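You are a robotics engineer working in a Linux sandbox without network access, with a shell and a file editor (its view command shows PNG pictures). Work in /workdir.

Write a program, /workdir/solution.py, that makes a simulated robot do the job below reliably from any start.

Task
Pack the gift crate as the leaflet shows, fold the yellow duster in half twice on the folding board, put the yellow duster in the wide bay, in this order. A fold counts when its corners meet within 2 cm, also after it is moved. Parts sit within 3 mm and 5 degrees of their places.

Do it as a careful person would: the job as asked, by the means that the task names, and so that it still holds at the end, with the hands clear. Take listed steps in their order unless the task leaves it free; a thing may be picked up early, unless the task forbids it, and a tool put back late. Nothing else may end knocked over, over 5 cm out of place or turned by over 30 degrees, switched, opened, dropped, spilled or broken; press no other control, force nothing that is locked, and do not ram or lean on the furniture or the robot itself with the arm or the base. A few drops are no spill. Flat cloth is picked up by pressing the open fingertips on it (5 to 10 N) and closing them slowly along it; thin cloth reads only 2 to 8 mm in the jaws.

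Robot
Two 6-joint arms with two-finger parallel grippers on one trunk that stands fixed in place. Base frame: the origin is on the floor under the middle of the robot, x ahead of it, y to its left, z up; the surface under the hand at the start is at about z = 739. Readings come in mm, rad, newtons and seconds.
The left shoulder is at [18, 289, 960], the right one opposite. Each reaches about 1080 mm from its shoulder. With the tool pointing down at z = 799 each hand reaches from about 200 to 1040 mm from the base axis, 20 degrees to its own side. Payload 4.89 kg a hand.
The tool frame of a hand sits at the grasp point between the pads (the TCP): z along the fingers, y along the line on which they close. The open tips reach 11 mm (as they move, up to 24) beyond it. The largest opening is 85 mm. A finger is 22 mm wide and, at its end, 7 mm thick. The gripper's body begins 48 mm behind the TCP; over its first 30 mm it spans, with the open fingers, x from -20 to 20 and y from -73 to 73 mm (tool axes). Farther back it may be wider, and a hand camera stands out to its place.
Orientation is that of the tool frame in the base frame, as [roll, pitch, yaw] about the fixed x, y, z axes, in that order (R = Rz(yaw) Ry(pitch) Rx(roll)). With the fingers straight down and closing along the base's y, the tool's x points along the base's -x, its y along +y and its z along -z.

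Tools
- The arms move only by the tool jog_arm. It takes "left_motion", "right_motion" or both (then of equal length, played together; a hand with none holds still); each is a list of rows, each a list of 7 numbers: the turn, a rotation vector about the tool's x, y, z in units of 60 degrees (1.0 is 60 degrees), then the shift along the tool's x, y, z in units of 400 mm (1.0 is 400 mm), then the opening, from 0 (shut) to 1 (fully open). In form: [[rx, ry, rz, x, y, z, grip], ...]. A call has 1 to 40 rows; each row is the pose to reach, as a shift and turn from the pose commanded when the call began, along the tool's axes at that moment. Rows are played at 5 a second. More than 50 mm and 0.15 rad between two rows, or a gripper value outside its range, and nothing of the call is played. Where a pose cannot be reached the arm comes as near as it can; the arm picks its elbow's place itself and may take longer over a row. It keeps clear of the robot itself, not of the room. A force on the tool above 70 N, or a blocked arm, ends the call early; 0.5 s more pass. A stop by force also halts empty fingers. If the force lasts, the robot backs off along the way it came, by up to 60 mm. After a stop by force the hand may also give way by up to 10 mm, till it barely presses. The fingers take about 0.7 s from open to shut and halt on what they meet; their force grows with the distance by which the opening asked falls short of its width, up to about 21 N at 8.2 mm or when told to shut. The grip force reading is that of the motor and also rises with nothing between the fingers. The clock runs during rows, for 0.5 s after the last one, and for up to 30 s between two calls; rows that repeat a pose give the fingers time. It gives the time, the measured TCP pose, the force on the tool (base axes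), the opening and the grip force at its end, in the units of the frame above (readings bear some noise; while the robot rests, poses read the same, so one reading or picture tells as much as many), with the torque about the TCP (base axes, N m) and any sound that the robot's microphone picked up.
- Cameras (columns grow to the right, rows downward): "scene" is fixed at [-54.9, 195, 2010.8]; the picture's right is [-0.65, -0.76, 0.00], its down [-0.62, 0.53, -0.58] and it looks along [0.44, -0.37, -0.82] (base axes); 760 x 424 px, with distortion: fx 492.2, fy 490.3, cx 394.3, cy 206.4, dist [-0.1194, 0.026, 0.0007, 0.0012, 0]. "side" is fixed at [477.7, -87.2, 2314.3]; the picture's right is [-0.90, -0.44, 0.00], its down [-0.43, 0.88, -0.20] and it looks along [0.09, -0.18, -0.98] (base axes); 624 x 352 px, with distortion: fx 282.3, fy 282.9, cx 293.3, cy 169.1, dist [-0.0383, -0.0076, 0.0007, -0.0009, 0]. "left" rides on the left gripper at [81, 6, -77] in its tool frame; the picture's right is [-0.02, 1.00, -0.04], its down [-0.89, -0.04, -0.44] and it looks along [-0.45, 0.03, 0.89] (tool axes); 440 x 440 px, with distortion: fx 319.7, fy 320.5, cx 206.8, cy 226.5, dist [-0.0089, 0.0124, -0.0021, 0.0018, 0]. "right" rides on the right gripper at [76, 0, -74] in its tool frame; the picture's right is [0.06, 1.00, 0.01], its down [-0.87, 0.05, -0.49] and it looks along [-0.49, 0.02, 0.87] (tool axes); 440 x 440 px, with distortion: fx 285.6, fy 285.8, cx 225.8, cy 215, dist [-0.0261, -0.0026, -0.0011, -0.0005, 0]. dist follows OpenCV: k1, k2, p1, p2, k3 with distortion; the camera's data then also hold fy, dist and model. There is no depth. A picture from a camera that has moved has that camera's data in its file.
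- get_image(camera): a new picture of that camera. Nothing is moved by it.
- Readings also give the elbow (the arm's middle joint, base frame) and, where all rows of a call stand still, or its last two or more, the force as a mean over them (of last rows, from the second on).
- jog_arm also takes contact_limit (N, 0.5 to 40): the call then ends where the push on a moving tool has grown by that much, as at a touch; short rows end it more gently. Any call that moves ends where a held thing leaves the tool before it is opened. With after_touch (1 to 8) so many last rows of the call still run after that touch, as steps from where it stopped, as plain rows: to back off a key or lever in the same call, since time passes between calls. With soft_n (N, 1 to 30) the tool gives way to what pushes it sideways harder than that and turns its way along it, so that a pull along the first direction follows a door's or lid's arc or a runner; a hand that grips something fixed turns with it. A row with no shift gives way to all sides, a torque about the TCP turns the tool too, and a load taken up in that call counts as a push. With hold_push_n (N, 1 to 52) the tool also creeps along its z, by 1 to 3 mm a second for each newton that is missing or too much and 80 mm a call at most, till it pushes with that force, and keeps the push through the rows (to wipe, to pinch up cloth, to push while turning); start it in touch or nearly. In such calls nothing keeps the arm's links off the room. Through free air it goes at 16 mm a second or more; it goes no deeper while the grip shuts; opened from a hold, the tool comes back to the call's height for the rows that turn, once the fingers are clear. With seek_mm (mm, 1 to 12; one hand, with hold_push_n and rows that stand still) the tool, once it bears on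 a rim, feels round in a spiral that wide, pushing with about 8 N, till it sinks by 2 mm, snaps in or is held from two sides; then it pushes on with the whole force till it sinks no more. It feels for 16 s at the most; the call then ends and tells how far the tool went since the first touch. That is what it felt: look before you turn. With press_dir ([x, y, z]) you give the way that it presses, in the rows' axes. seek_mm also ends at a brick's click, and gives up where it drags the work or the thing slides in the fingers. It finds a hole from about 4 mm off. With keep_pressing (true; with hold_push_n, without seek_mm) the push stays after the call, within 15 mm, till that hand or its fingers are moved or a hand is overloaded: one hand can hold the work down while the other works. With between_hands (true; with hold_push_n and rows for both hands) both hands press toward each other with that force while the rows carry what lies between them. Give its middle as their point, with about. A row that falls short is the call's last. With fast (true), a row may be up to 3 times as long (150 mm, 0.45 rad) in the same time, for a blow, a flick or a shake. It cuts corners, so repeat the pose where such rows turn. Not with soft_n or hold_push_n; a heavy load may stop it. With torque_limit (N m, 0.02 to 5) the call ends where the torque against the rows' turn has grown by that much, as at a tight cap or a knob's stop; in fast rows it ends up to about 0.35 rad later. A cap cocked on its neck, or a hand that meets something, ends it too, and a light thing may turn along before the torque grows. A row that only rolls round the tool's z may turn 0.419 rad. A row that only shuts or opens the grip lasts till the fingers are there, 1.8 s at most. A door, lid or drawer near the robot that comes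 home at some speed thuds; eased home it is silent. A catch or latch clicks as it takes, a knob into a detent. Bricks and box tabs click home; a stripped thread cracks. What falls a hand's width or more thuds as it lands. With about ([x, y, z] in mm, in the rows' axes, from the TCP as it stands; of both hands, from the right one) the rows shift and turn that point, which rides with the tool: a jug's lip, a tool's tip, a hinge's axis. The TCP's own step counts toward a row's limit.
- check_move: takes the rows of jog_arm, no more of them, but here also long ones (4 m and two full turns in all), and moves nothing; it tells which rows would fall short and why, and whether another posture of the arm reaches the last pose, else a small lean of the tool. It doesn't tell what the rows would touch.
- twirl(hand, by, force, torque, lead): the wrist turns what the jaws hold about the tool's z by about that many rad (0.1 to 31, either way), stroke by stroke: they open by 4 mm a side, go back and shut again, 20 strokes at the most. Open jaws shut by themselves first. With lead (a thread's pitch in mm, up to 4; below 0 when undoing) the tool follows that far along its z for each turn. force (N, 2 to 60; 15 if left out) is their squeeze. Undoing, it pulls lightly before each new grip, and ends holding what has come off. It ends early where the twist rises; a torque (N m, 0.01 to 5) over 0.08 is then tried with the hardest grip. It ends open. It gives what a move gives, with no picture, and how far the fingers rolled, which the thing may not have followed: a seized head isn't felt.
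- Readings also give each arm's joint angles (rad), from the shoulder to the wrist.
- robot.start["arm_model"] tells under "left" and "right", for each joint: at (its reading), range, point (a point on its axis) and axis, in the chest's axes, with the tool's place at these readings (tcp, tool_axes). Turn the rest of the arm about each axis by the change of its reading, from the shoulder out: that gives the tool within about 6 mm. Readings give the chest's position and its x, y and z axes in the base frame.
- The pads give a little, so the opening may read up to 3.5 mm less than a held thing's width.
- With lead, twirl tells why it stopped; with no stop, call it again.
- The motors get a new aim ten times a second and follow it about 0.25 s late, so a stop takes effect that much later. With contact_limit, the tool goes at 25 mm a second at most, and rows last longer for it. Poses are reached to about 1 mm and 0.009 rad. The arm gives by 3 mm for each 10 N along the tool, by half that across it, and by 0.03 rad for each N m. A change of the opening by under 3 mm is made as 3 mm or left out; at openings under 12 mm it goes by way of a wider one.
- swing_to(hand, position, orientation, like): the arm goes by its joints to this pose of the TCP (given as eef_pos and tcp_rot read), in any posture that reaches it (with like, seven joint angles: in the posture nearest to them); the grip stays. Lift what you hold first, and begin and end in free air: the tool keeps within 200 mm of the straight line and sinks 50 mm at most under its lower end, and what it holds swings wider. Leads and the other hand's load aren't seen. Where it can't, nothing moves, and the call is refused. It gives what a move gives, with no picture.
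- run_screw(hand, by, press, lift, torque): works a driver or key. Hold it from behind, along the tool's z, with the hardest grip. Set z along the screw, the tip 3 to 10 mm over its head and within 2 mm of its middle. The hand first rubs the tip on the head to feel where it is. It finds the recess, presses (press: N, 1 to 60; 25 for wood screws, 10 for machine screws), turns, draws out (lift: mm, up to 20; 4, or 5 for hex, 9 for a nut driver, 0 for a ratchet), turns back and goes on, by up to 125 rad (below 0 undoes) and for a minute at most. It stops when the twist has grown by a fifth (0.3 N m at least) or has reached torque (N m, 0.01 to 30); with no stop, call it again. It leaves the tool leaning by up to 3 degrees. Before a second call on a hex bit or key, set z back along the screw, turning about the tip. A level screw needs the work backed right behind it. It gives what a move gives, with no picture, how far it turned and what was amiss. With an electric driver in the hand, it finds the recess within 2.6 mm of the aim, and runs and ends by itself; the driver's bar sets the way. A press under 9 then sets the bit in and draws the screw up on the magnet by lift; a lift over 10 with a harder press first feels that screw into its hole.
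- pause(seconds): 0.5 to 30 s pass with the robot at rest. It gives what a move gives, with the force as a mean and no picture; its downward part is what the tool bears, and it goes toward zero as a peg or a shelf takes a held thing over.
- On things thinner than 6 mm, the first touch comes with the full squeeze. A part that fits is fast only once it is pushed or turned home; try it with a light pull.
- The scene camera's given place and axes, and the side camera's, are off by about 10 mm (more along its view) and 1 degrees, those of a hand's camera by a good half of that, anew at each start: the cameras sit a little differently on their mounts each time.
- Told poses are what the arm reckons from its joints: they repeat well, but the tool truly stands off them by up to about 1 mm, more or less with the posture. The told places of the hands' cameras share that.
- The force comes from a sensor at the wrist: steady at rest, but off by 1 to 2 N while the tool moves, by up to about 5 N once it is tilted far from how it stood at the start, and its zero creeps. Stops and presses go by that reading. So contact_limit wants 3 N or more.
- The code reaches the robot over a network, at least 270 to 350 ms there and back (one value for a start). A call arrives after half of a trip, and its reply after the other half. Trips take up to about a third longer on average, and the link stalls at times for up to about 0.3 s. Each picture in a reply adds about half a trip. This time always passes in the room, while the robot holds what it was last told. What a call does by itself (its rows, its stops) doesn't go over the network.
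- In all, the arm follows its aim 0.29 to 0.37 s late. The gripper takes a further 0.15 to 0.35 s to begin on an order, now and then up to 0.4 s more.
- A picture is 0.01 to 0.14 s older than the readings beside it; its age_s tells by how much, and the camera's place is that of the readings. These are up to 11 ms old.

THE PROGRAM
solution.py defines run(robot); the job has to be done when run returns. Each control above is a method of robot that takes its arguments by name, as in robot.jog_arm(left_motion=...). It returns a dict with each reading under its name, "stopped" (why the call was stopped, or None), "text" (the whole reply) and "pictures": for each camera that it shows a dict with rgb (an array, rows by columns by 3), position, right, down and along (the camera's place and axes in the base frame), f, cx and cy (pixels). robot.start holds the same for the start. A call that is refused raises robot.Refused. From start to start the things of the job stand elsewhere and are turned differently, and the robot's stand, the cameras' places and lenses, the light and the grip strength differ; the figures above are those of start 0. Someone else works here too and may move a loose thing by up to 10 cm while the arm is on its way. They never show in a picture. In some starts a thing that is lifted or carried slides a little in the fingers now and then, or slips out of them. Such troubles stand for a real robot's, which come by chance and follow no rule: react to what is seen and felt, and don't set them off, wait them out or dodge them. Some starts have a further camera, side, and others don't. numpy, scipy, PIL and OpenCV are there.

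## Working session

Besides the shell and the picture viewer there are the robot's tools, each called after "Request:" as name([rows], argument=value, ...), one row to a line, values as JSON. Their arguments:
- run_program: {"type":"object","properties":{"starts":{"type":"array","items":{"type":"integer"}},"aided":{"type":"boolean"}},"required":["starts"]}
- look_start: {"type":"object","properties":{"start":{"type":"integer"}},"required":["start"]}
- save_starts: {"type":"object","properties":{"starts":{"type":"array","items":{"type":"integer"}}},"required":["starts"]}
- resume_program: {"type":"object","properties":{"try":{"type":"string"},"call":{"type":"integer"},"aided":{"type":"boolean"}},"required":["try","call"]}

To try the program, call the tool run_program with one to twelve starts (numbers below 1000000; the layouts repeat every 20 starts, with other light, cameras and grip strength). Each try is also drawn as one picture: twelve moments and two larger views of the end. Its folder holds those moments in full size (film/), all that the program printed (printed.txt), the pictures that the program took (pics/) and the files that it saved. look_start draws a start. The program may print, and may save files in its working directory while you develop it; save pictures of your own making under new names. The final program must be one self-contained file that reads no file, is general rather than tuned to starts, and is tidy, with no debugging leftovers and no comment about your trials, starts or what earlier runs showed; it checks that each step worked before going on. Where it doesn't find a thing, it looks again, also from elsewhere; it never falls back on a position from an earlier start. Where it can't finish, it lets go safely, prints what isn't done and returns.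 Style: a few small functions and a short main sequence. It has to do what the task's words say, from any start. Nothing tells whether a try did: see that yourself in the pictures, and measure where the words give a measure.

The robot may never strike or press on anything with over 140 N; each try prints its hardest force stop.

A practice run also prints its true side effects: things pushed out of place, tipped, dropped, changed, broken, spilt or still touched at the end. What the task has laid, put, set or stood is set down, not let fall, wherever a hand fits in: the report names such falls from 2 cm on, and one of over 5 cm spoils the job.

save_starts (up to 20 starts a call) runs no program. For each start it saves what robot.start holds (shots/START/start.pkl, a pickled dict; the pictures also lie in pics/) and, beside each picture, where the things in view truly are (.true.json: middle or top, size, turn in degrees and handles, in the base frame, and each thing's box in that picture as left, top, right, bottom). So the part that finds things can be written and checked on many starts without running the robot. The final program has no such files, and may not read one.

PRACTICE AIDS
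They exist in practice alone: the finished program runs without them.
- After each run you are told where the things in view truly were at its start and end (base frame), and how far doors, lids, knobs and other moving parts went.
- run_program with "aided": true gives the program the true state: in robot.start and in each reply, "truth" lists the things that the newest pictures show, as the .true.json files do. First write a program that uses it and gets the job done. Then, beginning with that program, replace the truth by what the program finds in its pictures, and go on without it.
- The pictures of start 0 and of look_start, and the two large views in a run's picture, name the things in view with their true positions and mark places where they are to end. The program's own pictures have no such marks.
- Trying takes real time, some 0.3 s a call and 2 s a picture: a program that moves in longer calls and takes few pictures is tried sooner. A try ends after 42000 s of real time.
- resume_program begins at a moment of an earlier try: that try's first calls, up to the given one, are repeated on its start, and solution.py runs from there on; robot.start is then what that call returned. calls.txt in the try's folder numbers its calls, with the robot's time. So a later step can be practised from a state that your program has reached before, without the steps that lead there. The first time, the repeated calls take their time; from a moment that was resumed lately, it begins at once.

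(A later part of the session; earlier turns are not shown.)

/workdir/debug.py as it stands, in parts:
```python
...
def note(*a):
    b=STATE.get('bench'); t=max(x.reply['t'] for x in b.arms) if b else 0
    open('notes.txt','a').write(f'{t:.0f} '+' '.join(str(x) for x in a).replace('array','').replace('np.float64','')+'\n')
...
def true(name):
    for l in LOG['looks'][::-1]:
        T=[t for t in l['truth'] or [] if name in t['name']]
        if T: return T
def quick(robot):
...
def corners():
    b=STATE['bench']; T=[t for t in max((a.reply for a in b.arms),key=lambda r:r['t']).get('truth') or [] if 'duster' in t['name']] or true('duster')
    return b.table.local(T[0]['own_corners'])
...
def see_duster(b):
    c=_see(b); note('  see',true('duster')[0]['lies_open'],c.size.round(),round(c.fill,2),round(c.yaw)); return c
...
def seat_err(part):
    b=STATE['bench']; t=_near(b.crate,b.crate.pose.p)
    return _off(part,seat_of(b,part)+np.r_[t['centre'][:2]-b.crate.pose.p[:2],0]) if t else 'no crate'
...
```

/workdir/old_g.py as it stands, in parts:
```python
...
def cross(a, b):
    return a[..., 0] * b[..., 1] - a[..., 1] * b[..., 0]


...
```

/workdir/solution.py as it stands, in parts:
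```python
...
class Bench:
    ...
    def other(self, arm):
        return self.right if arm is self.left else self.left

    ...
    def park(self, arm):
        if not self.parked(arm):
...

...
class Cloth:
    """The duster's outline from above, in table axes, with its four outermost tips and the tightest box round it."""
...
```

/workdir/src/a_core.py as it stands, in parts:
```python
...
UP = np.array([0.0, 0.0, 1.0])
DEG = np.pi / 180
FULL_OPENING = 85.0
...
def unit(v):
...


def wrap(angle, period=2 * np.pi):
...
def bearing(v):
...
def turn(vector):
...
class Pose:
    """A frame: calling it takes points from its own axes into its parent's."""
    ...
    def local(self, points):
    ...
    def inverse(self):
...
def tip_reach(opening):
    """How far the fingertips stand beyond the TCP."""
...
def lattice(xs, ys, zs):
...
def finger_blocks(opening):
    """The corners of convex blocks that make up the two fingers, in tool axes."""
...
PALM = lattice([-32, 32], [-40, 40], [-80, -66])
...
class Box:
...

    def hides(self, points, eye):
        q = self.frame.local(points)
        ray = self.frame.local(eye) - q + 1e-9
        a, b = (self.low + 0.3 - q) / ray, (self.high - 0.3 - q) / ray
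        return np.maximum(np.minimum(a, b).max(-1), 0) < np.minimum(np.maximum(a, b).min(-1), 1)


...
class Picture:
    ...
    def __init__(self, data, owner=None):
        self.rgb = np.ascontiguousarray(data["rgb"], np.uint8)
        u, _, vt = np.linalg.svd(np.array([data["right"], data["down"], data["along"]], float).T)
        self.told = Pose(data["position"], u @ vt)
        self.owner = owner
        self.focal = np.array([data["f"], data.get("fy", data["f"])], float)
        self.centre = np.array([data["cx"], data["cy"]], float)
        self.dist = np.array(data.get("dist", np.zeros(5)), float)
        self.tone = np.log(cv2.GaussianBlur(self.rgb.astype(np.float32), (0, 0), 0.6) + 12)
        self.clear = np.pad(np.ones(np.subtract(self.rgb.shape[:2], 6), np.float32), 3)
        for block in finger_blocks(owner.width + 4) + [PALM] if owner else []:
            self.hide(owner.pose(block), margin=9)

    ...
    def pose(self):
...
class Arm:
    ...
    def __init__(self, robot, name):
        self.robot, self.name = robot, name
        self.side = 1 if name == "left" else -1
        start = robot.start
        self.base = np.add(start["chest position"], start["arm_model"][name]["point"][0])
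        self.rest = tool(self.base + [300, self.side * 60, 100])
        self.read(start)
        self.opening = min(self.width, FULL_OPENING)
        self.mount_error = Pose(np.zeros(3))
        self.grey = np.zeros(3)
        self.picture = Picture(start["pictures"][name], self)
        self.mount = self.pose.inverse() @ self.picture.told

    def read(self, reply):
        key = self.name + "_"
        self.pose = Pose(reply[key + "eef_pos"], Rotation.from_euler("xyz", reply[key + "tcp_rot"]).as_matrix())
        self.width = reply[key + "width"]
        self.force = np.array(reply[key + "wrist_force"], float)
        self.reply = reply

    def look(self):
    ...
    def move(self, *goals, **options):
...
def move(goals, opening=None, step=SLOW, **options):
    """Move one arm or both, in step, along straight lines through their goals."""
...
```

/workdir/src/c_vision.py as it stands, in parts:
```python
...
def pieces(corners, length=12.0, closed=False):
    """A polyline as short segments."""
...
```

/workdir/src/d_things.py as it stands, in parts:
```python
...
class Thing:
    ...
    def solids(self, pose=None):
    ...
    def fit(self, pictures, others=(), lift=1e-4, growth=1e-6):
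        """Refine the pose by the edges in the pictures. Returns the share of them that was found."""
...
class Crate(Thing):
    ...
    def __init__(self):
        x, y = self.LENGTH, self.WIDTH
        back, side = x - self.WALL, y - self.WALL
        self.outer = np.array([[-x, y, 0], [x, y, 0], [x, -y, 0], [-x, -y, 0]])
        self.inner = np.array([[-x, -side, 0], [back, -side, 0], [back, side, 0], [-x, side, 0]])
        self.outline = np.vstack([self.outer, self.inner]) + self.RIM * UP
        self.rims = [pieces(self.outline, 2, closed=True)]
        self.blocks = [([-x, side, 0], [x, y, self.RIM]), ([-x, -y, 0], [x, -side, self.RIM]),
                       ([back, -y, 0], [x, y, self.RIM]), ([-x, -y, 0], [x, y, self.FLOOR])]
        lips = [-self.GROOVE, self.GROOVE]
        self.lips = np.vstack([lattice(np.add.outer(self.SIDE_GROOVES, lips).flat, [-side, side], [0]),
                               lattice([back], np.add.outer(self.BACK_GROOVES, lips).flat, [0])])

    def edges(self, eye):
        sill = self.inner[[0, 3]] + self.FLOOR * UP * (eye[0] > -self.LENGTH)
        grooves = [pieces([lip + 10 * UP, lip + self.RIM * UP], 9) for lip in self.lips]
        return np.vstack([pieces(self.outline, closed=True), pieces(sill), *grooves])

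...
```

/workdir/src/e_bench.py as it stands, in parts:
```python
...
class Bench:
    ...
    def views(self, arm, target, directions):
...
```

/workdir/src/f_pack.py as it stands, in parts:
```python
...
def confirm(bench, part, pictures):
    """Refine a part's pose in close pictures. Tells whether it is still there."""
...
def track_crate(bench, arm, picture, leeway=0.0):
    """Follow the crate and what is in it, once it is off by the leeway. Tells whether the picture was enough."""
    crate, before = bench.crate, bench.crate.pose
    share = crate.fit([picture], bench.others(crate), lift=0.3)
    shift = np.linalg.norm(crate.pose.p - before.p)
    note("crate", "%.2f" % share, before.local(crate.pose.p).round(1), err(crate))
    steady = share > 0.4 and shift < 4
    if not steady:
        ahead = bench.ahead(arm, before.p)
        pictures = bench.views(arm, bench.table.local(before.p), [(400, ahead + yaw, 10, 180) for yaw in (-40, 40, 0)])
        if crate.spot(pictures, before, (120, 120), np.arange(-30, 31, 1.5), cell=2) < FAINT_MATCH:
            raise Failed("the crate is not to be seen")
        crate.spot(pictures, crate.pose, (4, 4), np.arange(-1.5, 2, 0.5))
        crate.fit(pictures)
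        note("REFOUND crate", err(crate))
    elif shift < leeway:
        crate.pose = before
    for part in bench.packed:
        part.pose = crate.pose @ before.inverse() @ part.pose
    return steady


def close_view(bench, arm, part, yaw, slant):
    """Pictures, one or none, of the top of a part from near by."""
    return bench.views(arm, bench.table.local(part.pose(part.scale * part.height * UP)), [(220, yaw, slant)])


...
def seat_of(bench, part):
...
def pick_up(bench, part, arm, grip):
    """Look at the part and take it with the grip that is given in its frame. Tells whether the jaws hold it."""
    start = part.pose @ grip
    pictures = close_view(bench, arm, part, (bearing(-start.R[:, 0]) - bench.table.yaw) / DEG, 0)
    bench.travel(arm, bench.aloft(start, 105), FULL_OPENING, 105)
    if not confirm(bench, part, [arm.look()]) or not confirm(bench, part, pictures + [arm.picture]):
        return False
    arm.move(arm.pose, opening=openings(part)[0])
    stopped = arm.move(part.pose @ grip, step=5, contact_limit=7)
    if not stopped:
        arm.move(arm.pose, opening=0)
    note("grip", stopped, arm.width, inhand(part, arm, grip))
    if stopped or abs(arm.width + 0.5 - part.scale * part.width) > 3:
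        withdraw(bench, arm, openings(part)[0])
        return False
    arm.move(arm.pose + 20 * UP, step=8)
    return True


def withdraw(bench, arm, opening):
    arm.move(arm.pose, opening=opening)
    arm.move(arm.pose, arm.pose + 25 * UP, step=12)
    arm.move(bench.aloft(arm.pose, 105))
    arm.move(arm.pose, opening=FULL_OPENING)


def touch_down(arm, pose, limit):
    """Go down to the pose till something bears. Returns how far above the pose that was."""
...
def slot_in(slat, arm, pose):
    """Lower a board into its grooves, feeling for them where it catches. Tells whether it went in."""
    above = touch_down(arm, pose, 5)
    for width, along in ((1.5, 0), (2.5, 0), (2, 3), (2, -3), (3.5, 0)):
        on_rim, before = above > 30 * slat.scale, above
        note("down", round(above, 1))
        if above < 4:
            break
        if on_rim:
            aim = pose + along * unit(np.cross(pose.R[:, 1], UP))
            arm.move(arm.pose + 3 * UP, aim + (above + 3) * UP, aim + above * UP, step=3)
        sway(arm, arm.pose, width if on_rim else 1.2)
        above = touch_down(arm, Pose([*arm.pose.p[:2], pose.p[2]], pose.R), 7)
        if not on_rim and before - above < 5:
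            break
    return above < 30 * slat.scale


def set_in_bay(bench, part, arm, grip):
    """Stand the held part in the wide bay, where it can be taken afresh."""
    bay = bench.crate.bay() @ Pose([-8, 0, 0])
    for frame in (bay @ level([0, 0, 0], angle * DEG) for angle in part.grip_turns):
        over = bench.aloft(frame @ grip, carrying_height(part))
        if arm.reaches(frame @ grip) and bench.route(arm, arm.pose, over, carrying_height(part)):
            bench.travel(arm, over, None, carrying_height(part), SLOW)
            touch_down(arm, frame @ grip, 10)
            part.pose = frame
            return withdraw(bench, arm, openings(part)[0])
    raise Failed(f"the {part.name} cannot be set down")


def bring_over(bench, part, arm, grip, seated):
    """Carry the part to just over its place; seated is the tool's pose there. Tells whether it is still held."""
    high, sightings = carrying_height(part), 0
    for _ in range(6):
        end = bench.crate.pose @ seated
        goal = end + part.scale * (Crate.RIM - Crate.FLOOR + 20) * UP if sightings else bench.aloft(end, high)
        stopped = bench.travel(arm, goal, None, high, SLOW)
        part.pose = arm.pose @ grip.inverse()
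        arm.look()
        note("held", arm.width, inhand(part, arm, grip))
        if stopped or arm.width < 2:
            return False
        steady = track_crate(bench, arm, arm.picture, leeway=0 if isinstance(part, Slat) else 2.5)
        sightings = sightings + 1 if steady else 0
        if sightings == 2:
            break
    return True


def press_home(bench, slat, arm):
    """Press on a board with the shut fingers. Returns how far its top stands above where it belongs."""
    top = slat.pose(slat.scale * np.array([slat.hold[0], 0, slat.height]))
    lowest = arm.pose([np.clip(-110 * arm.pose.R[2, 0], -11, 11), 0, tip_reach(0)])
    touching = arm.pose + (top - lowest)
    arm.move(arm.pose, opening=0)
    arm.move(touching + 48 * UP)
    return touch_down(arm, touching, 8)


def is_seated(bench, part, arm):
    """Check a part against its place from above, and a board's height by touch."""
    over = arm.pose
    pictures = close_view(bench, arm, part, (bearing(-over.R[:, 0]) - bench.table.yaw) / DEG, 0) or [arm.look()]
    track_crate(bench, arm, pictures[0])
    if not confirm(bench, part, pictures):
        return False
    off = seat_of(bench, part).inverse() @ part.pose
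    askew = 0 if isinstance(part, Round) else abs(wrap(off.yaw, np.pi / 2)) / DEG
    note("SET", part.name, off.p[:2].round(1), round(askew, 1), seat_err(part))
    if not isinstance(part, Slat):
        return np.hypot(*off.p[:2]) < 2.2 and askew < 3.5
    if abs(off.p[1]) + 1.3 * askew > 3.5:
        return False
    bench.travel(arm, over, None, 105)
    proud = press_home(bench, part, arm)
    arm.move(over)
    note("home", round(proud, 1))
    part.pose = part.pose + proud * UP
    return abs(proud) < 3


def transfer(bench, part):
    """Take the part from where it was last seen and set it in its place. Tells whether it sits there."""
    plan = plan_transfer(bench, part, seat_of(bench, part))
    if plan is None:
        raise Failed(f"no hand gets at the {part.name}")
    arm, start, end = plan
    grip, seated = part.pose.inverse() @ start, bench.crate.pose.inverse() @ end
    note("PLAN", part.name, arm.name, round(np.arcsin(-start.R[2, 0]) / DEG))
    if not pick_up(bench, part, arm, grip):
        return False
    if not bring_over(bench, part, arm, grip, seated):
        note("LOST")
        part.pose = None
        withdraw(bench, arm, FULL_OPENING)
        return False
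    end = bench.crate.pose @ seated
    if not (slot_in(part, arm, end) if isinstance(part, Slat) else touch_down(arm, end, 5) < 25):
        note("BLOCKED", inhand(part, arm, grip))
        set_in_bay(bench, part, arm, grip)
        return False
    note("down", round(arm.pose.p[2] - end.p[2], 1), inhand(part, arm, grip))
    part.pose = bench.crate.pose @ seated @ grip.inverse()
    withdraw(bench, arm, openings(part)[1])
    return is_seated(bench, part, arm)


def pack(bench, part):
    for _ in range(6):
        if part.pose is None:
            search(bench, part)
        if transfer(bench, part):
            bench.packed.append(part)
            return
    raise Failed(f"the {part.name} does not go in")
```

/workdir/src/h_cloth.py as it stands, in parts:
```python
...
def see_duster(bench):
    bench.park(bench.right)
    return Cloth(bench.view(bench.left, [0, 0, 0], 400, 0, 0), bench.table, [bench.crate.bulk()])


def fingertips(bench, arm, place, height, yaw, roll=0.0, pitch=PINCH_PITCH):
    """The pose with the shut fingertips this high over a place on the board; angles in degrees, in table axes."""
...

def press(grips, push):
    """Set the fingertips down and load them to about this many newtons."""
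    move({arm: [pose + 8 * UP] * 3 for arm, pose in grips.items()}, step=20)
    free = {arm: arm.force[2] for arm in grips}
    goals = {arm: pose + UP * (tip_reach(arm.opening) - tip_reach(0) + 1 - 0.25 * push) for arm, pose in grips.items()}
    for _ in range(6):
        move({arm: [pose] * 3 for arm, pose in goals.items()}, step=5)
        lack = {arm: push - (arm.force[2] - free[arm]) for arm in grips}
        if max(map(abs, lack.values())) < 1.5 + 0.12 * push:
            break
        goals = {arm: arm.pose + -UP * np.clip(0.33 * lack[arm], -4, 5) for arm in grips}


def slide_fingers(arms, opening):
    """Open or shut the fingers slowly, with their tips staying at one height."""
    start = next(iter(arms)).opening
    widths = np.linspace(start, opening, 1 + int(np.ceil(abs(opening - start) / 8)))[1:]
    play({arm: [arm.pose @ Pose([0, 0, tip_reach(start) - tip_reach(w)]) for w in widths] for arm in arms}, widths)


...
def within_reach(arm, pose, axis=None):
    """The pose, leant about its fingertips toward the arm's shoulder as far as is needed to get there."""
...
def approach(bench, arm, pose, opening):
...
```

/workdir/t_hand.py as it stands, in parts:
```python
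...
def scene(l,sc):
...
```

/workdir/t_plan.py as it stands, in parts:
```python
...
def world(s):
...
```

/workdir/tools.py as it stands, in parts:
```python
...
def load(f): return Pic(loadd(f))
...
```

View /workdir/v/a.png

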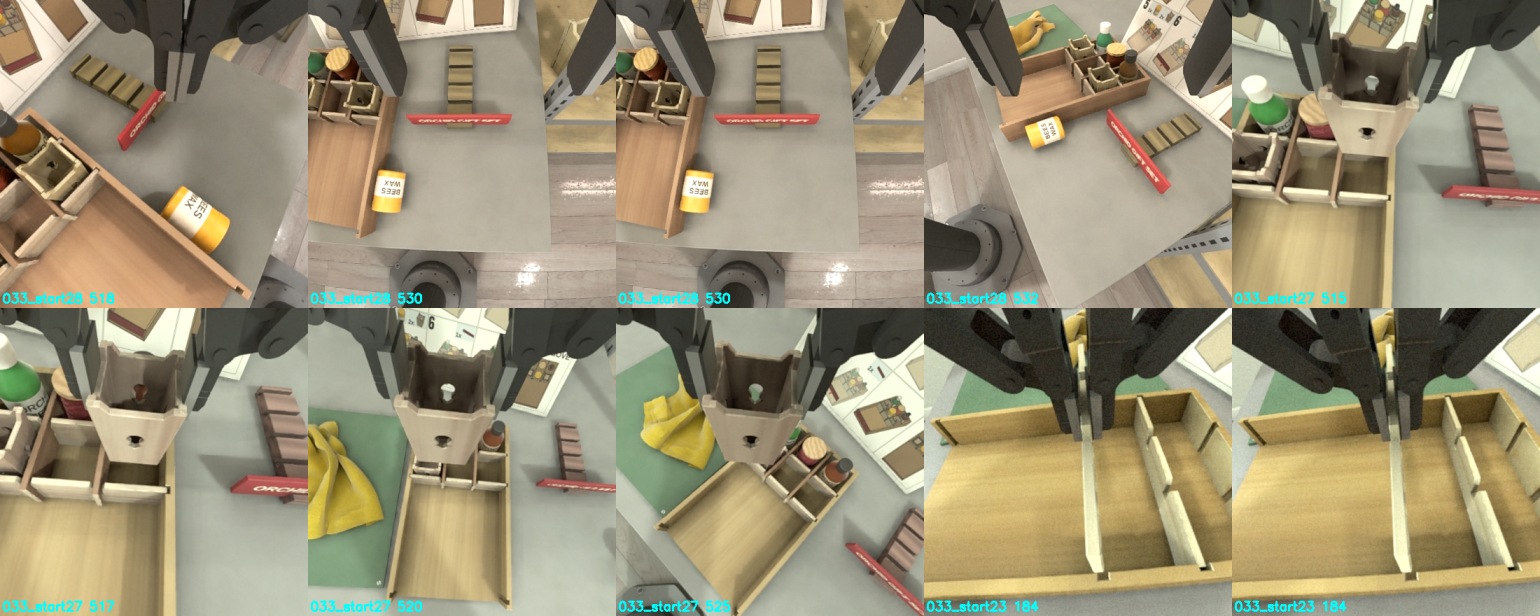

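```bash
cd /workdir && python3 - <<'E'
p='src/a_core.py'; s=open(p).read()
s=s.replace("for block in finger_blocks(owner.width + 4) + [PALM] if owner else []:","for block in finger_blocks(owner.width + 4) + [PALM] + owner.load if owner else []:")
s=s.replace("""        self.grey = np.zeros(3)
""","""        self.grey = np.zeros(3)
        self.load = []  # convex blocks of what it holds, in tool axes
""")
s=s.replace('''    def hides(self, points, eye):''','''    def corners(self):
        return self.frame(lattice(*zip(self.low, self.high)))

    def hides(self, points, eye):''')
open(p,'w').write(s)

p='src/d_things.py'; s=open(p).read()
s=s.replace('''        self.outline = np.vstack([self.outer, self.inner]) + self.RIM * UP
        self.rims = [pieces(self.outline, 2, closed=True)]
''','''        self.tops = []
        self.add_top(np.vstack([self.outer, self.inner]) + self.RIM * UP)
''')
s=s.replace('''    def edges(self, eye):
        sill =''','''    def add_top(self, outline):
        """Count the top of a wall or of a fitted board among the lines that the crate is known by."""
        self.tops.append(outline)
        self.rims = [np.vstack([pieces(top, 2, closed=True) for top in self.tops])]

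    def edges(self, eye):
        sill =''')
s=s.replace("return np.vstack([pieces(self.outline, closed=True), pieces(sill), *grooves])","return np.vstack([*(pieces(top, closed=True) for top in self.tops), pieces(sill), *grooves])")
open(p,'w').write(s)

p='src/f_pack.py'; s=open(p).read()
s=s.replace("    steady = share > 0.4 and shift < 4","    steady = share > 0.35 and shift < 4")
s=s.replace("""        crate.fit(pictures)
        note("REFOUND""","""        crate.fit(pictures)
        note("REFOUND""")
s=s.replace('''    arm.move(arm.pose + 20 * UP, step=8)
    return True
''','''    arm.load = [box.corners() for box in part.solids(grip.inverse())]
    part.pose = None
    arm.move(arm.pose + 20 * UP, step=8)
    return True
''')
s=s.replace('''def withdraw(bench, arm, opening):
''','''def withdraw(bench, arm, opening):
    arm.load = []
''')
s=s.replace('''        part.pose = arm.pose @ grip.inverse()
        arm.look()
''','''        arm.look()
''')
s=s.replace("        if above < 4:\n            break","        if above < 5:\n            break")
s=s.replace("    return above < 30 * slat.scale\n","    return above < 5\n")
s=s.replace('''            touch_down(arm, frame @ grip, 10)
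            part.pose = frame
''','''            if touch_down(arm, frame @ grip, 15) > 3:
                arm.move(arm.pose, opening=part.scale * part.width + 7)
                touch_down(arm, frame @ grip + 4 * UP, 8)
                arm.move(arm.pose, opening=0)
            part.pose = frame
''')
s=s.replace('''        set_in_bay(bench, part, arm, grip)
        return False''','''        arm.move(end + 70 * UP, step=8)
        set_in_bay(bench, part, arm, grip)
        return False''')
s=s.replace('''        note("LOST")
        part.pose = None
''','''        note("LOST")
''')
a=s.index("def press_home"); b=s.index("def transfer")
s=s[:a]+'''def press_home(bench, slat, arm):
    """Press on a board with the shut fingers, which also tells how high it stands."""
    top = slat.pose(slat.scale * np.array([slat.hold[0], 0, slat.height]))
    lowest = arm.pose([np.clip(-110 * arm.pose.R[2, 0], -11, 11), 0, tip_reach(0)])
    over, touching = arm.pose, arm.pose + (top - lowest)
    arm.move(over, opening=0)
    slat.pose = slat.pose + touch_down(arm, touching, 8) * UP
    arm.move(over)
    arm.move(over, opening=FULL_OPENING)


def is_seated(bench, part, arm):
    """Check a part against its place: a board by touch, and goods from above."""
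    if isinstance(part, Slat):
        press_home(bench, part, arm)
    pictures = close_view(bench, arm, part, arm.pose) or [arm.look()]
    track_crate(bench, arm, pictures[0])
    if isinstance(part, Slat):
        note("SET", part.name, seat_err(part))
        note("home", round(seat_of(bench, part).local(part.pose.p)[2], 1))
        return abs(seat_of(bench, part).local(part.pose.p)[2]) < 3.2
    if not confirm(bench, part, pictures):
        return False
    off = seat_of(bench, part).inverse() @ part.pose
    askew = 0 if isinstance(part, Round) else abs(wrap(off.yaw, np.pi / 2)) / DEG
    note("SET", part.name, off.p[:2].round(1), round(askew, 1), seat_err(part))
    return np.hypot(*off.p[:2]) < 2.0 and askew < 3.5


'''+s[b:]
s=s.replace('''def close_view(bench, arm, part, yaw, slant):
    """Pictures, one or none, of the top of a part from near by."""
    return bench.views(arm, bench.table.local(part.pose(part.scale * part.height * UP)), [(220, yaw, slant)])''','''def close_view(bench, arm, part, like):
    """Pictures, one or none, from close above a part, with the hand turned as in the pose given."""
    yaw = (bearing(-like.R[:, 0]) - bench.table.yaw) / DEG
    return bench.views(arm, bench.table.local(part.pose(part.scale * part.height * UP)), [(220, yaw, 0)])''')
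s=s.replace("close_view(bench, arm, part, (bearing(-start.R[:, 0]) - bench.table.yaw) / DEG, 0)","close_view(bench, arm, part, start)")
s=s.replace('''            bench.packed.append(part)
            return
''','''            bench.packed.append(part)
            part.pose = seat_of(bench, part)
            if isinstance(part, Slat):
                bench.crate.add_top(bench.crate.pose.local(part.pose(part.scale * part.top)) / part.scale)
            return
''')
open(p,'w').write(s)
E
ls runs | tr '\n' ' ' | cut -c1-1500; cat t_cloth.py
```

```text
002_start3 003_start3 004_start0 004_start1 004_start2 004_start9 005_start0 007_start10 007_start11 007_start3 007_start4 007_start5 007_start6 007_start7 007_start8 008_start10 008_start12 008_start13 008_start14 009_start12 010_start12 011_start12 012_start12 013_start12 014_start12 015_start0 015_start1 015_start10 015_start14 015_start2 015_start6 015_start7 015_start8 015_start9 016_start2 017_start2 018_start0 018_start1 018_start10 018_start13 018_start2 018_start7 019_start0 019_start1 019_start10 019_start13 019_start2 019_start7 020_start13 021_start13 022_start2 023_start13 024_start13 025_start13 026_start13 027_start13 028_start0 028_start1 028_start10 028_start13 028_start2 028_start5 028_start7 028_start8 029_start13 029_start15 029_start16 029_start17 029_start18 029_start19 030_start20 030_start21 030_start22 030_start23 030_start24 030_start25 030_start26 030_start31 032_start26 033_start21 033_start23 033_start26 033_start27 033_start28 033_start29 033_start30 033_start32 
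from dev import *
exec(use('a_','b_','c_','g_'))
rows=[]; sc=float(sys.argv[1]); last=int(sys.argv[2])
for d in sys.argv[3:]:
    s=d.split('start')[1]; ims=[]
    for p,l in looks(globals(),d):
        if not any('duster' in n for n in l['by']): continue
        table=level(l['table'][:3],l['table'][3]); T=get(l['truth'] or [],'duster'); C=table.local(T[0]['own_corners']) if T else np.zeros((0,3)); op=T[0]['lies_open'] if T else ''
        if l['width']<50: ims.append(p.rgb[::-1,::-1][20:420,20:420])
        elif 'see_duster' not in l['by']: o=np.array([-60,-285,0]); ims.append(cv2.resize(clothim(globals(),p,table@Pose(o),None,C-o,140,txt=f'bay {op}'),(400,400)))
        else:
            try: c=Cloth(p,table,[Box(table,[-300,-500,0],[300,-175,50])])
            except Failed: c=None
            ims.append(clothim(globals(),p,table,c,C,txt=f'{s} t{l["t"]:.0f} {op} {c.area//100 if c else 0}'))
    rows+=ims[-last:]
save('v/a.png',cv2.resize(tile(rows,min(len(rows),int(1600/400/sc))),None,fx=sc,fy=sc,interpolation=cv2.INTER_AREA))
```

```bash
cd /workdir && grep -n "class \|load" dev.py | head; sed -i 's/width=l\[.width.\]/load=[],&/' dev.py; sed -n '/^def looks/,/^def draw/p' dev.py | head -20; python3 t_cloth.py 0.8 1 runs/028_* runs/027_start13 runs/014_start12; python3 -c "
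import json;L=json.load(open('runs/027_start13/log.json'));print([t for t in L['looks'][-1]['truth'] if 'duster' in t['name']])
import glob;print([t for t in json.load(open(glob.glob('shots/0/pics/*scene.true.json')[0])) if 'bay' in str(t) or 'goal' in str(t)] if glob.glob('shots/0/pics/*scene.true.json') else glob.glob('shots/0/*'))"
```

```text
2:from tools import loadd,save,tile,get,grid
5:class Owner:
11:    d=surveys()[s]; J=json.load(open(d+'/survey.json'))
12:    class Rb: start=pickle.load(open(f'/workdir/shots/{s}/start.pkl','rb'))
19:        for n,(p,R) in pickle.load(open(c,'rb')).items(): arms[n].mount_error=G['Pose'](p,R)
23:    d=loadd(f); arm.width=width; arm.pose=G['Picture'](d).told@arm.mount.inverse()
45:    J=json.load(open(d+'/log.json')); fs=[f for f in sorted(glob.glob(d+'/pics/*.png'),key=lambda f:int(f.split('/')[-1].split('_')[0])) if '/000_' not in f and f.split('_')[-1] in('left.png','right.png')][-len(J['looks']):]
def looks(G,d):
    import numpy as np
    J=json.load(open(d+'/log.json')); fs=[f for f in sorted(glob.glob(d+'/pics/*.png'),key=lambda f:int(f.split('/')[-1].split('_')[0])) if '/000_' not in f and f.split('_')[-1] in('left.png','right.png')][-len(J['looks']):]
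    for f,l in zip(fs,J['looks']):
        o=Owner(l['arm'],G['Pose'],np); o.mount_error=G['Pose'](l['err'][0],np.array(l['err'][1])); o.mount=G['Pose'](l['mount'][0],np.array(l['mount'][1])); o.grey=np.array(l['grey'])
        p=pic(G,f,o,l['width']); p.file=f; yield p,l
[{'name': 'yellow duster', 'centre': [458.0, 508.0, 762.0], 'corners': [[542.0, 425.0, 753.0], [456.0, 601.0, 764.0], [384.0, 538.0, 763.0], [492.0, 419.0, 756.0]], 'top_z': 792.0, 'own_corners': [[521.0, 496.0, 770.0], [507.0, 541.0, 757.0], [542.0, 425.0, 753.0], [533.0, 452.0, 754.0]], 'lies_open': 0.26}]
[]Traceback (most recent call last):
  File "/workdir/t_cloth.py", line 6, in <module>
    for p,l in looks(globals(),d):
               ~~~~~^^^^^^^^^^^^^
  File "/workdir/dev.py", line 48, in looks
    p=pic(G,f,o,l['width']); p.file=f; yield p,l
  File "/workdir/dev.py", line 24, in pic
    return G['Picture'](d,arm)
           ~~~~~~~~~~~~^^^^^^^
  File "<string>", line 160, in __init__
AttributeError: 'Owner' object has no attribute 'load'
```

View /workdir/v/a.png

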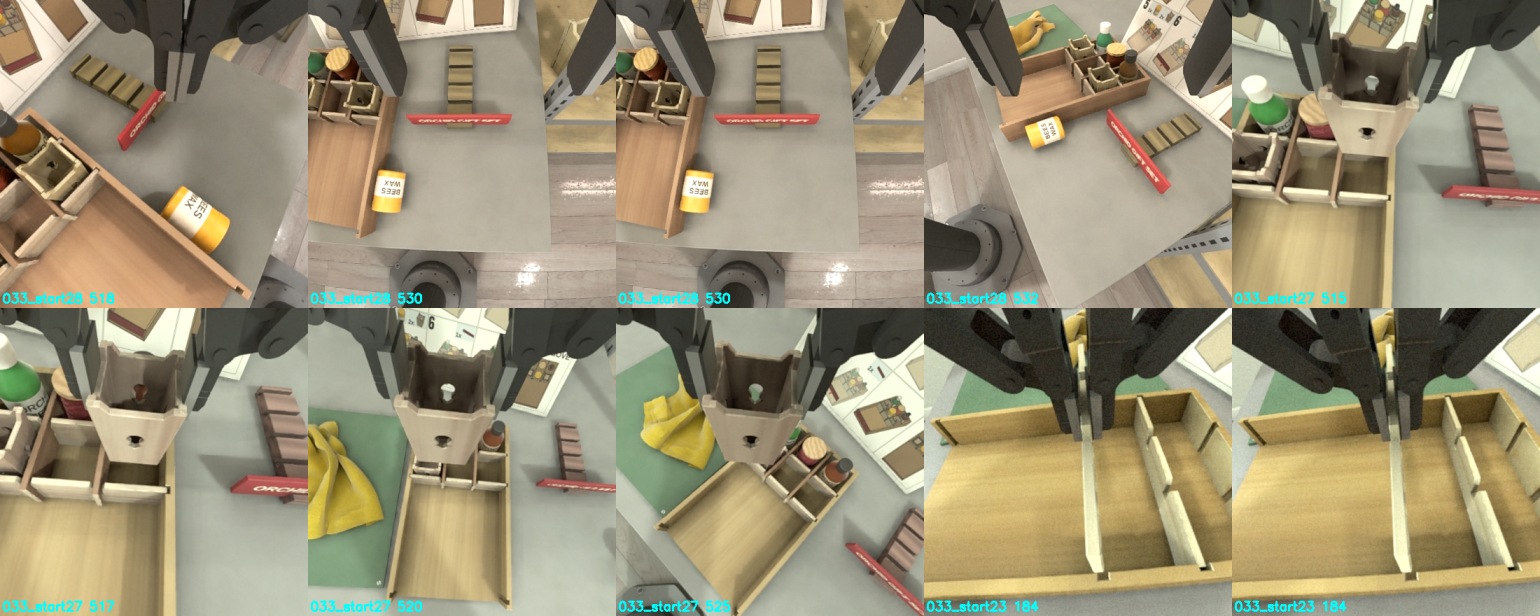

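```bash
cd /workdir && sed -i 's/^class Owner:/class Owner:\n    load=[]/' dev.py && python3 t_cloth.py 0.8 1 runs/028_* runs/027_start13 runs/014_start12; cat runs/027_start13/notes.txt | cut -c1-220 | tail -22; cat start0/pics/*scene.true.json 2>/dev/null | python3 -c "
import sys,json
for t in json.load(sys.stdin):
    if 'bay' in t['name'] or 'duster' in t['name']: print(t)"
```

```text
130 take 12 [(79, 0, 2.0), (-138, -57, 2.0)]
132 60 [[82, 76, 6], [112, -76, 6], [-142, -96, 6], [-160, 12, 6]]
133 150 [[101, 15, 58], [84, 11, 42], [-169, -64, 51], [-138, -57, 47]]
133 snap [[101, 15, 58], [84, 11, 42], [-169, -64, 51], [-138, -57, 47]] [2.0, 2.0]
137 turned [[1, 134, 57], [37, 126, 47], [5, -135, 55], [9, -105, 49]]
137 snap [[1, 134, 57], [37, 126, 47], [5, -135, 55], [9, -105, 49]] [2.0, 2.0]
140 115 [[8, 135, 16], [10, 125, 15], [4, -138, 21], [6, -117, 8]]
142 85 [[-5, 130, 6], [-3, 126, 6], [-14, -137, 6], [-4, -117, 6]]
144 42 [[-13, 126, 7], [-2, 126, 6], [-9, -140, 6], [-21, -127, 6]]
146 5 [[-54, 130, 6], [-45, 130, 6], [-36, -136, 6], [-58, -130, 6]]
146 snap [[-54, 130, 6], [-45, 130, 6], [-36, -136, 6], [-58, -130, 6]] [2.0, 2.0]
158     0.49 351 [[-47, 116, 6], [-36, 114, 6], [-40, -150, 6], [-57, -140, 6]]
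171 take 8 [(-45, 0, 3.3)]
183     0.26 181 [[-68, -20, 23], [-72, 27, 10], [-64, -94, 6], [-66, -66, 7]]Traceback (most recent call last):
  File "<string>", line 3, in <module>
    for t in json.load(sys.stdin):
             ~~~~~~~~~^^^^^^^^^^^
    return loads(fp.read(),
        cls=cls, object_hook=object_hook,
        parse_float=parse_float, parse_int=parse_int,
        parse_constant=parse_constant, object_pairs_hook=object_pairs_hook, **kw)
    return _default_decoder.decode(s)
           ~~~~~~~~~~~~~~~~~~~~~~~^^^
    obj, end = self.raw_decode(s, idx=_w(s, 0).end())
               ~~~~~~~~~~~~~~~^^^^^^^^^^^^^^^^^^^^^^^
    raise JSONDecodeError("Expecting value", s, err.value) from None
json.decoder.JSONDecodeError: Expecting value: line 1 column 1 (char 0)
```

View /workdir/v/a.png

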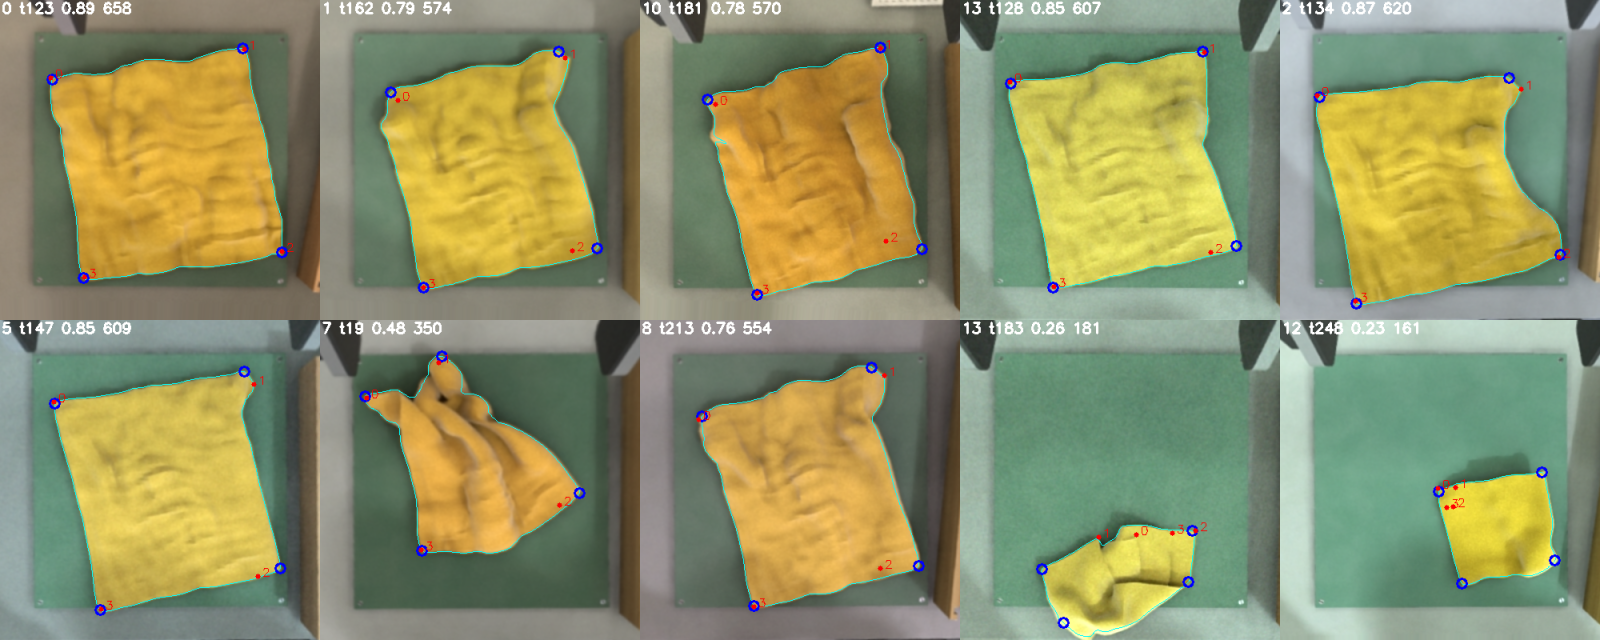

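```bash
cd /workdir && python3 - <<'E'
p='src/a_core.py'; s=open(p).read()
s=s.replace("""        self.reply = reply
""","""        self.torque = 1000 * np.array(reply[key + "torque"], float)
        self.reply = reply
""")
open(p,'w').write(s)
p='src/h_cloth.py'; s=open(p).read()
a=s.index("def press("); b=s.index("def slide_fingers")
s=s[:a]+'''def tip_load(arm):
    """The upward force on the fingertips, and by how much the one on the tool's +y side bears more than the other."""
    torque = arm.torque - np.cross(arm.pose.R[:, 2] * tip_reach(arm.opening), arm.force)
    return np.array([arm.force[2], torque @ np.cross(arm.pose.R[:, 1], UP) / (arm.opening / 2 + 4)])


def press(grips, push, balance=1):
    """Set the fingertips down and load them evenly, to about this many newtons a hand."""
    move({arm: [pose + 8 * UP] * 4 for arm, pose in grips.items()}, step=20)
    free = {arm: tip_load(arm) for arm in grips}
    goals = {arm: pose + UP * (tip_reach(arm.opening) - tip_reach(0) + 1 - 0.25 * push) for arm, pose in grips.items()}
    for _ in range(8):
        move({arm: [pose] * 4 for arm, pose in goals.items()}, step=5)
        lack = {arm: ([push, 0] + free[arm] - tip_load(arm)) * [1, balance * (arm.opening > 20)] for arm in grips}
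        note("  load", *[(tip_load(arm) - free[arm]).round(1) for arm in grips], *[round(arm.pose.R[2, 1] / DEG, 2) for arm in grips])
        if all((np.abs(v) < [1.5 + 0.12 * push, 1 + 0.15 * push]).all() for v in lack.values()):
            break
        for arm, (force, lean) in lack.items():
            tip = arm.pose([0, 0, tip_reach(arm.opening)])
            roll = turn(np.cross(arm.pose.R[:, 1], UP) * np.clip(0.0012 * lean, -0.03, 0.03))
            goals[arm] = Pose(tip, roll) @ (arm.pose + -tip) + -UP * np.clip(0.33 * force, -4, 5)


'''+s[b:]
s=s.replace("""    bench.park(bench.right)
    return Cloth(""","""    bench.park(bench.right)
    bench.left.move(bench.left.pose, opening=FULL_OPENING)
    return Cloth(""")
open(p,'w').write(s)
E
cat > ex12.py <<'E'

@guarded
def run(robot):
    b=quick(robot); L,R=b.arms; c=see_duster(b)
    for k,(sh,end,push,bal) in enumerate([(-50,0,8,0),(-50,1,8,1),(50,0,8,1),(50,1,8,0),(0,0,16,1),(0,1,16,0),(-25,0,16,0),(-25,1,16,1),(25,0,8,1),(25,1,28,1),(25,1,8,1),(25,1,8,0)]):
        C=corners(); a,d=(C[0],C[1]) if end==0 else (C[3],C[2]); u=unit((a-d)[:2]); n=np.array([u[1],-u[0]])
        p=(a+d)[:2]/2+sh*u+n*(-25 if end==0 else 25); p=np.clip(p,-140,140); yaw=bearing(n)/DEG
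        g=fingertips(b,L,p,0,yaw,0,25 if end==0 else -25); g=within_reach(L,g+40*UP,-g.R[:,1])+-40*UP
        approach(b,L,g+40*UP,44); press({L:g},push,bal); ij=(0,1) if end==0 else (3,2)
        f=lambda:np.abs((corners()[list(ij),:2]-b.table.local(L.pose([0,0,23]))[:2])@u)
        f0=f(); slide_fingers([L],20); f1=f(); l1=tip_load(L); slide_fingers([L],0); f2=f()
        note('RES',sh,end,push,bal,(f0-f1).round(),(f0-f2).round(),L.width,l1.round(),tip_load(L).round())
        slide_fingers([L],46); note('   back',(f0-f()).round()); L.move(L.pose+40*UP,step=20)
    see_duster(b)
E
cat src/*.py debug.py ex12.py > solution.py
```

```text
(no output)
```

Request:
resume_program(try="008_start12", call=79, aided=true)

```text
start 12: the program ran to its end; ended at 410 s after 112 calls; force stops 0; side effects: none; picture: runs/034_start12/film.png
truly, at the start (base frame, mm): long pale divider middle [787.0, -36.0, 762.0], turned -83.0 degrees; short dark divider middle [718.0, -39.0, 762.0], turned -82.0 degrees; long pale divider middle [821.0, -24.0, 762.0], turned -82.0 degrees; short dark divider middle [752.0, -34.0, 762.0], turned -82.0 degrees; name board middle [686.0, -59.0, 762.0], turned -80.0 degrees; feed bottle middle [648.0, -156.0, 781.0], turned -92.0 degrees; twine spool middle [552.0, -135.0, 769.0], turned 79.0 degrees; oil bottle middle [441.0, 40.0, 781.0], turned -143.0 degrees; seedling pot middle [507.0, -2.0, 769.0], turned -78.0 degrees; wax jar middle [622.0, 29.0, 768.0], turned 40.0 degrees; seedling pot middle [628.0, -66.0, 769.0], turned 106.0 degrees; yellow duster middle [552.0, 407.0, 759.0], its own corners [[613.0, 500.0, 759.0], [636.0, 434.0, 754.0], [448.0, 333.0, 742.0], [559.0, 476.0, 753.0]], 29% lying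 open; folding board top [577.0, 456.0, 742.0], turned -82.0 degrees; wide bay top [535.0, 164.0, 742.0], turned -90.0 degrees; gift crate middle [595.0, 164.0, 761.0], turned -90.0 degrees; leaflet middle [950.0, 227.0, 863.0], turned -75.0 degrees
truly, at the end (base frame, mm): long pale divider middle [787.0, -36.0, 762.0], turned -83.0 degrees; short dark divider middle [718.0, -39.0, 762.0], turned -82.0 degrees; long pale divider middle [821.0, -24.0, 762.0], turned -82.0 degrees; short dark divider middle [752.0, -34.0, 762.0], turned -82.0 degrees; name board middle [686.0, -59.0, 762.0], turned -80.0 degrees; feed bottle middle [648.0, -156.0, 781.0], turned -92.0 degrees; twine spool middle [552.0, -135.0, 769.0], turned 79.0 degrees; oil bottle middle [441.0, 40.0, 781.0], turned -143.0 degrees; seedling pot middle [507.0, -2.0, 769.0], turned -78.0 degrees; wax jar middle [622.0, 29.0, 768.0], turned 40.0 degrees; seedling pot middle [628.0, -66.0, 769.0], turned 106.0 degrees; yellow duster middle [563.0, 418.0, 744.0], its own corners [[679.0, 554.0, 742.0], [693.0, 320.0, 742.0], [441.0, 291.0, 746.0], [425.0, 520.0, 744.0]], 88% lying open; folding board top [577.0, 456.0, 742.0], turned -82.0 degrees; wide bay top [535.0, 164.0, 742.0], turned -90.0 degrees; gift crate middle [595.0, 164.0, 761.0], turned -90.0 degrees
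```

```bash
cd /workdir && cat runs/$(ls -t runs | head -1)/notes.txt | cut -c1-200 | sed 's/  */ /g' | awk '/load/{ $1="";$2=""; printf "%s", $0; next}{print " | " $0}'
```

```text
 | 144 see 0.91 [268. 259.] 0.94 1
  [ 7.2 -5.9] -0.08 | 161 RES -50 0 8 0 [ 4. 14.] [11. 15.] 1.6 [ 8. -1.] [ 8. 36.]
 | 164 back [10. -4.]
  [ 8.2 -5.5] -0.65  [ 8.4 -4.8] -0.34  [ 8.1 -6.7] 0.08  [ 10.2 -10.4] 0.65  [ 8.2 -8.4] 1.28  [ 8.1 -10.9] 2.0  [ 10.1 -10.2] 2.62  [ 8.2 -11.8] 3.24 | 194 RES -50 1 8 1 [-2. 14.] [-4. 23.] 7.7 [ 9. -13.] [ 5. -32.]
 | 197 back [ 2. -4.]
  [ 9.4 -4.7] 0.08  [ 8.8 -5. ] 0.08  [ 8.4 -8.2] 0.45  [ 8. -9.9] 0.81  [ 8.3 -9.6] 1.43  [ 9.1 -11.2] 2.58  [ 8.1 -9.1] 2.89  [ 10.3 -11.9] 3.46 | 222 RES 50 0 8 1 [-11. 4.] [-23. 16.] 0.0 [ 8. -9.] [ 6. 10.]
 | 226 back [-7. 16.]
  [6.9 4.7] 0.45 | 240 RES 50 1 8 0 [13. 11.] [22. 29.] 1.9 [9. 5.] [17. -2.]
 | 243 back [-4. 27.]
  [13.1 3.4] 0.29  [16. 1.9] 0.19 | 261 RES 0 0 16 1 [13. 8.] [22. 15.] 7.2 [16. 19.] [14. 25.]
 | 266 back [-4. 25.]
  [12.6 1.8] -0.08 | 280 RES 0 1 16 0 [13. 15.] [27. 33.] 1.9 [18. -8.] [ 8. -9.]
 | 283 back [10. 8.]
  [13.3 -0.9] -0.02 | 302 RES -25 0 16 0 [10. 13.] [18. 24.] 6.1 [14. 3.] [15. 20.]
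 | 306 back [10. -5.]
  [13.9 -5.6] 0.08  [16.4 -8. ] 0.29  [ 16. -15.3] 0.34  [ 16.7 -21.3] 1.43  [ 17.3 -22.9] 2.73  [ 14.7 -18.6] 4.27  [ 5.2 -5.1] 6.35  [13.9 -0.2] 6.96 | 336 RES -25 1 16 1 [-0. 18.] [ 7. 31.] 7.7 [16. 1.] [ 21. -47.]
 | 340 back [ 1. 10.]
 | 342 !! left stopped in row 2 (left hand): the held thing left the tool; the commanded pose is now the measured one [-0.7 1. -6.8] move run
  [ 9.2 -6.3] -0.19  [ 8.7 -6.8] 0.19  [ 9. -7.7] 0.55  [ 9.3 -8.7] 1.17  [ 7.8 -8.4] 1.69  [ 8.2 -9.5] 2.41  [ 8.4 -10.5] 3.04  [ 7.9 -9. ] 3.72 | 371 RES 25 0 8 1 [ 4. 16.] [13. 19.] 6.1 [ 8. -11.] [ 6. -32.]
 | 375 back [11. 9.]
 | 382 !! left None [0.3 0.09 7.8 ] press run
  [20.1 -2.7] 0.08  [28.9 -5.9] 0.08  [ 28.8 -11.5] 0.39  [ 26.2 -18.1] 0.65  [ 28.9 -25.9] 1.26 | 391 !! left stopped in row 3 (left hand): the held thing left the tool; the commanded pose is now the measured one [ 0.08 -0.73 0.62] press run
  [ 3.2 -5.2] 2.35  [ 18.6 -21.5] 2.34  [ 24. -26.5] 3.32 | 400 RES 25 1 28 1 [11. -4.] [26. -3.] 1.9 [ 28. -34.] [ 41. -40.]
 | 405 back [11. -5.]
 | 406 !! left stopped in row 2 (left hand): the held thing left the tool; the commanded pose is now the measured one [ 1.2 0.6 -7.8] move run
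 | 409 !! left the arm fell short [ 44.42 -269.02 46.57] move approach
 | 409 >> left hand out of reach, approached as far as the arm can: row 11 (row 11: joint 4 at its end (1 is at the shoulder); short by 13.0 mm and 0.017 rad)
 | 409 >> left joints allow a turn about the tool's z of: [3.142, -2.793]
 | 409 CRASH [('run', 1469), ('approach', 1307)] Failed('the left hand does not get to the duster')
```

```bash
cd /workdir
cat > /tmp/q.py <<'E'
from t_plan import *
for s in range(20):
    b=world(s); c=b.crate; w=b.table.local(c.pose(c.scale*np.array([[-151,88,0],[151,88,0]])))
    print(s,*[b.table.local(a.base)[:2].round().astype(int) for a in b.arms],w[:,:2].round().astype(int).tolist(),round(c.scale,2),end=' | ' if s%2==0 else '\n')
E
cp /tmp/q.py t_x.py; python3 t_x.py
```

```text
0 [-637  107] [-549 -728] [[-149, -173], [147, -231]] 1.0 | 1 [-643  179] [-556 -657] [[-164, -181], [152, -181]] 1.05
2 [-413   -3] [-602 -822] [[-137, -175], [155, -205]] 0.97 | 3 [-429   59] [-517 -776] [[-138, -163], [145, -213]] 0.95
4 [-556  123] [-483 -714] [[-145, -169], [157, -238]] 1.03 | 5 [-500   43] [-646 -785] [[-179, -178], [141, -178]] 1.06
6 [-609  155] [-492 -677] [[-172, -208], [159, -214]] 1.1 | 7 [-685  134] [-510 -688] [[-168, -174], [143, -180]] 1.03
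8 [-460   58] [-663 -757] [[-154, -166], [177, -201]] 1.1 | 9 [-498   71] [-701 -744] [[-156, -181], [145, -165]] 1.0
10 [-536   45] [-404 -785] [[-184, -195], [142, -183]] 1.08 | 11 [-589  157] [-400 -662] [[-156, -166], [169, -183]] 1.08
12 [-517   36] [-634 -795] [[-163, -181], [143, -224]] 1.02 | 13 [-534    9] [-723 -809] [[-181, -198], [130, -209]] 1.03
14 [-533   50] [-621 -786] [[-159, -187], [159, -221]] 1.06 | 15 [-593  152] [-519 -685] [[-180, -204], [134, -187]] 1.04
16 [-550  196] [-448 -638] [[-178, -197], [135, -219]] 1.04 | 17 [-612  206] [-568 -633] [[-159, -195], [138, -242]] 0.99
18 [-478  110] [-652 -712] [[-175, -219], [153, -161]] 1.1 | 19 [-622  169] [-608 -671] [[-167, -171], [139, -214]] 1.02
```

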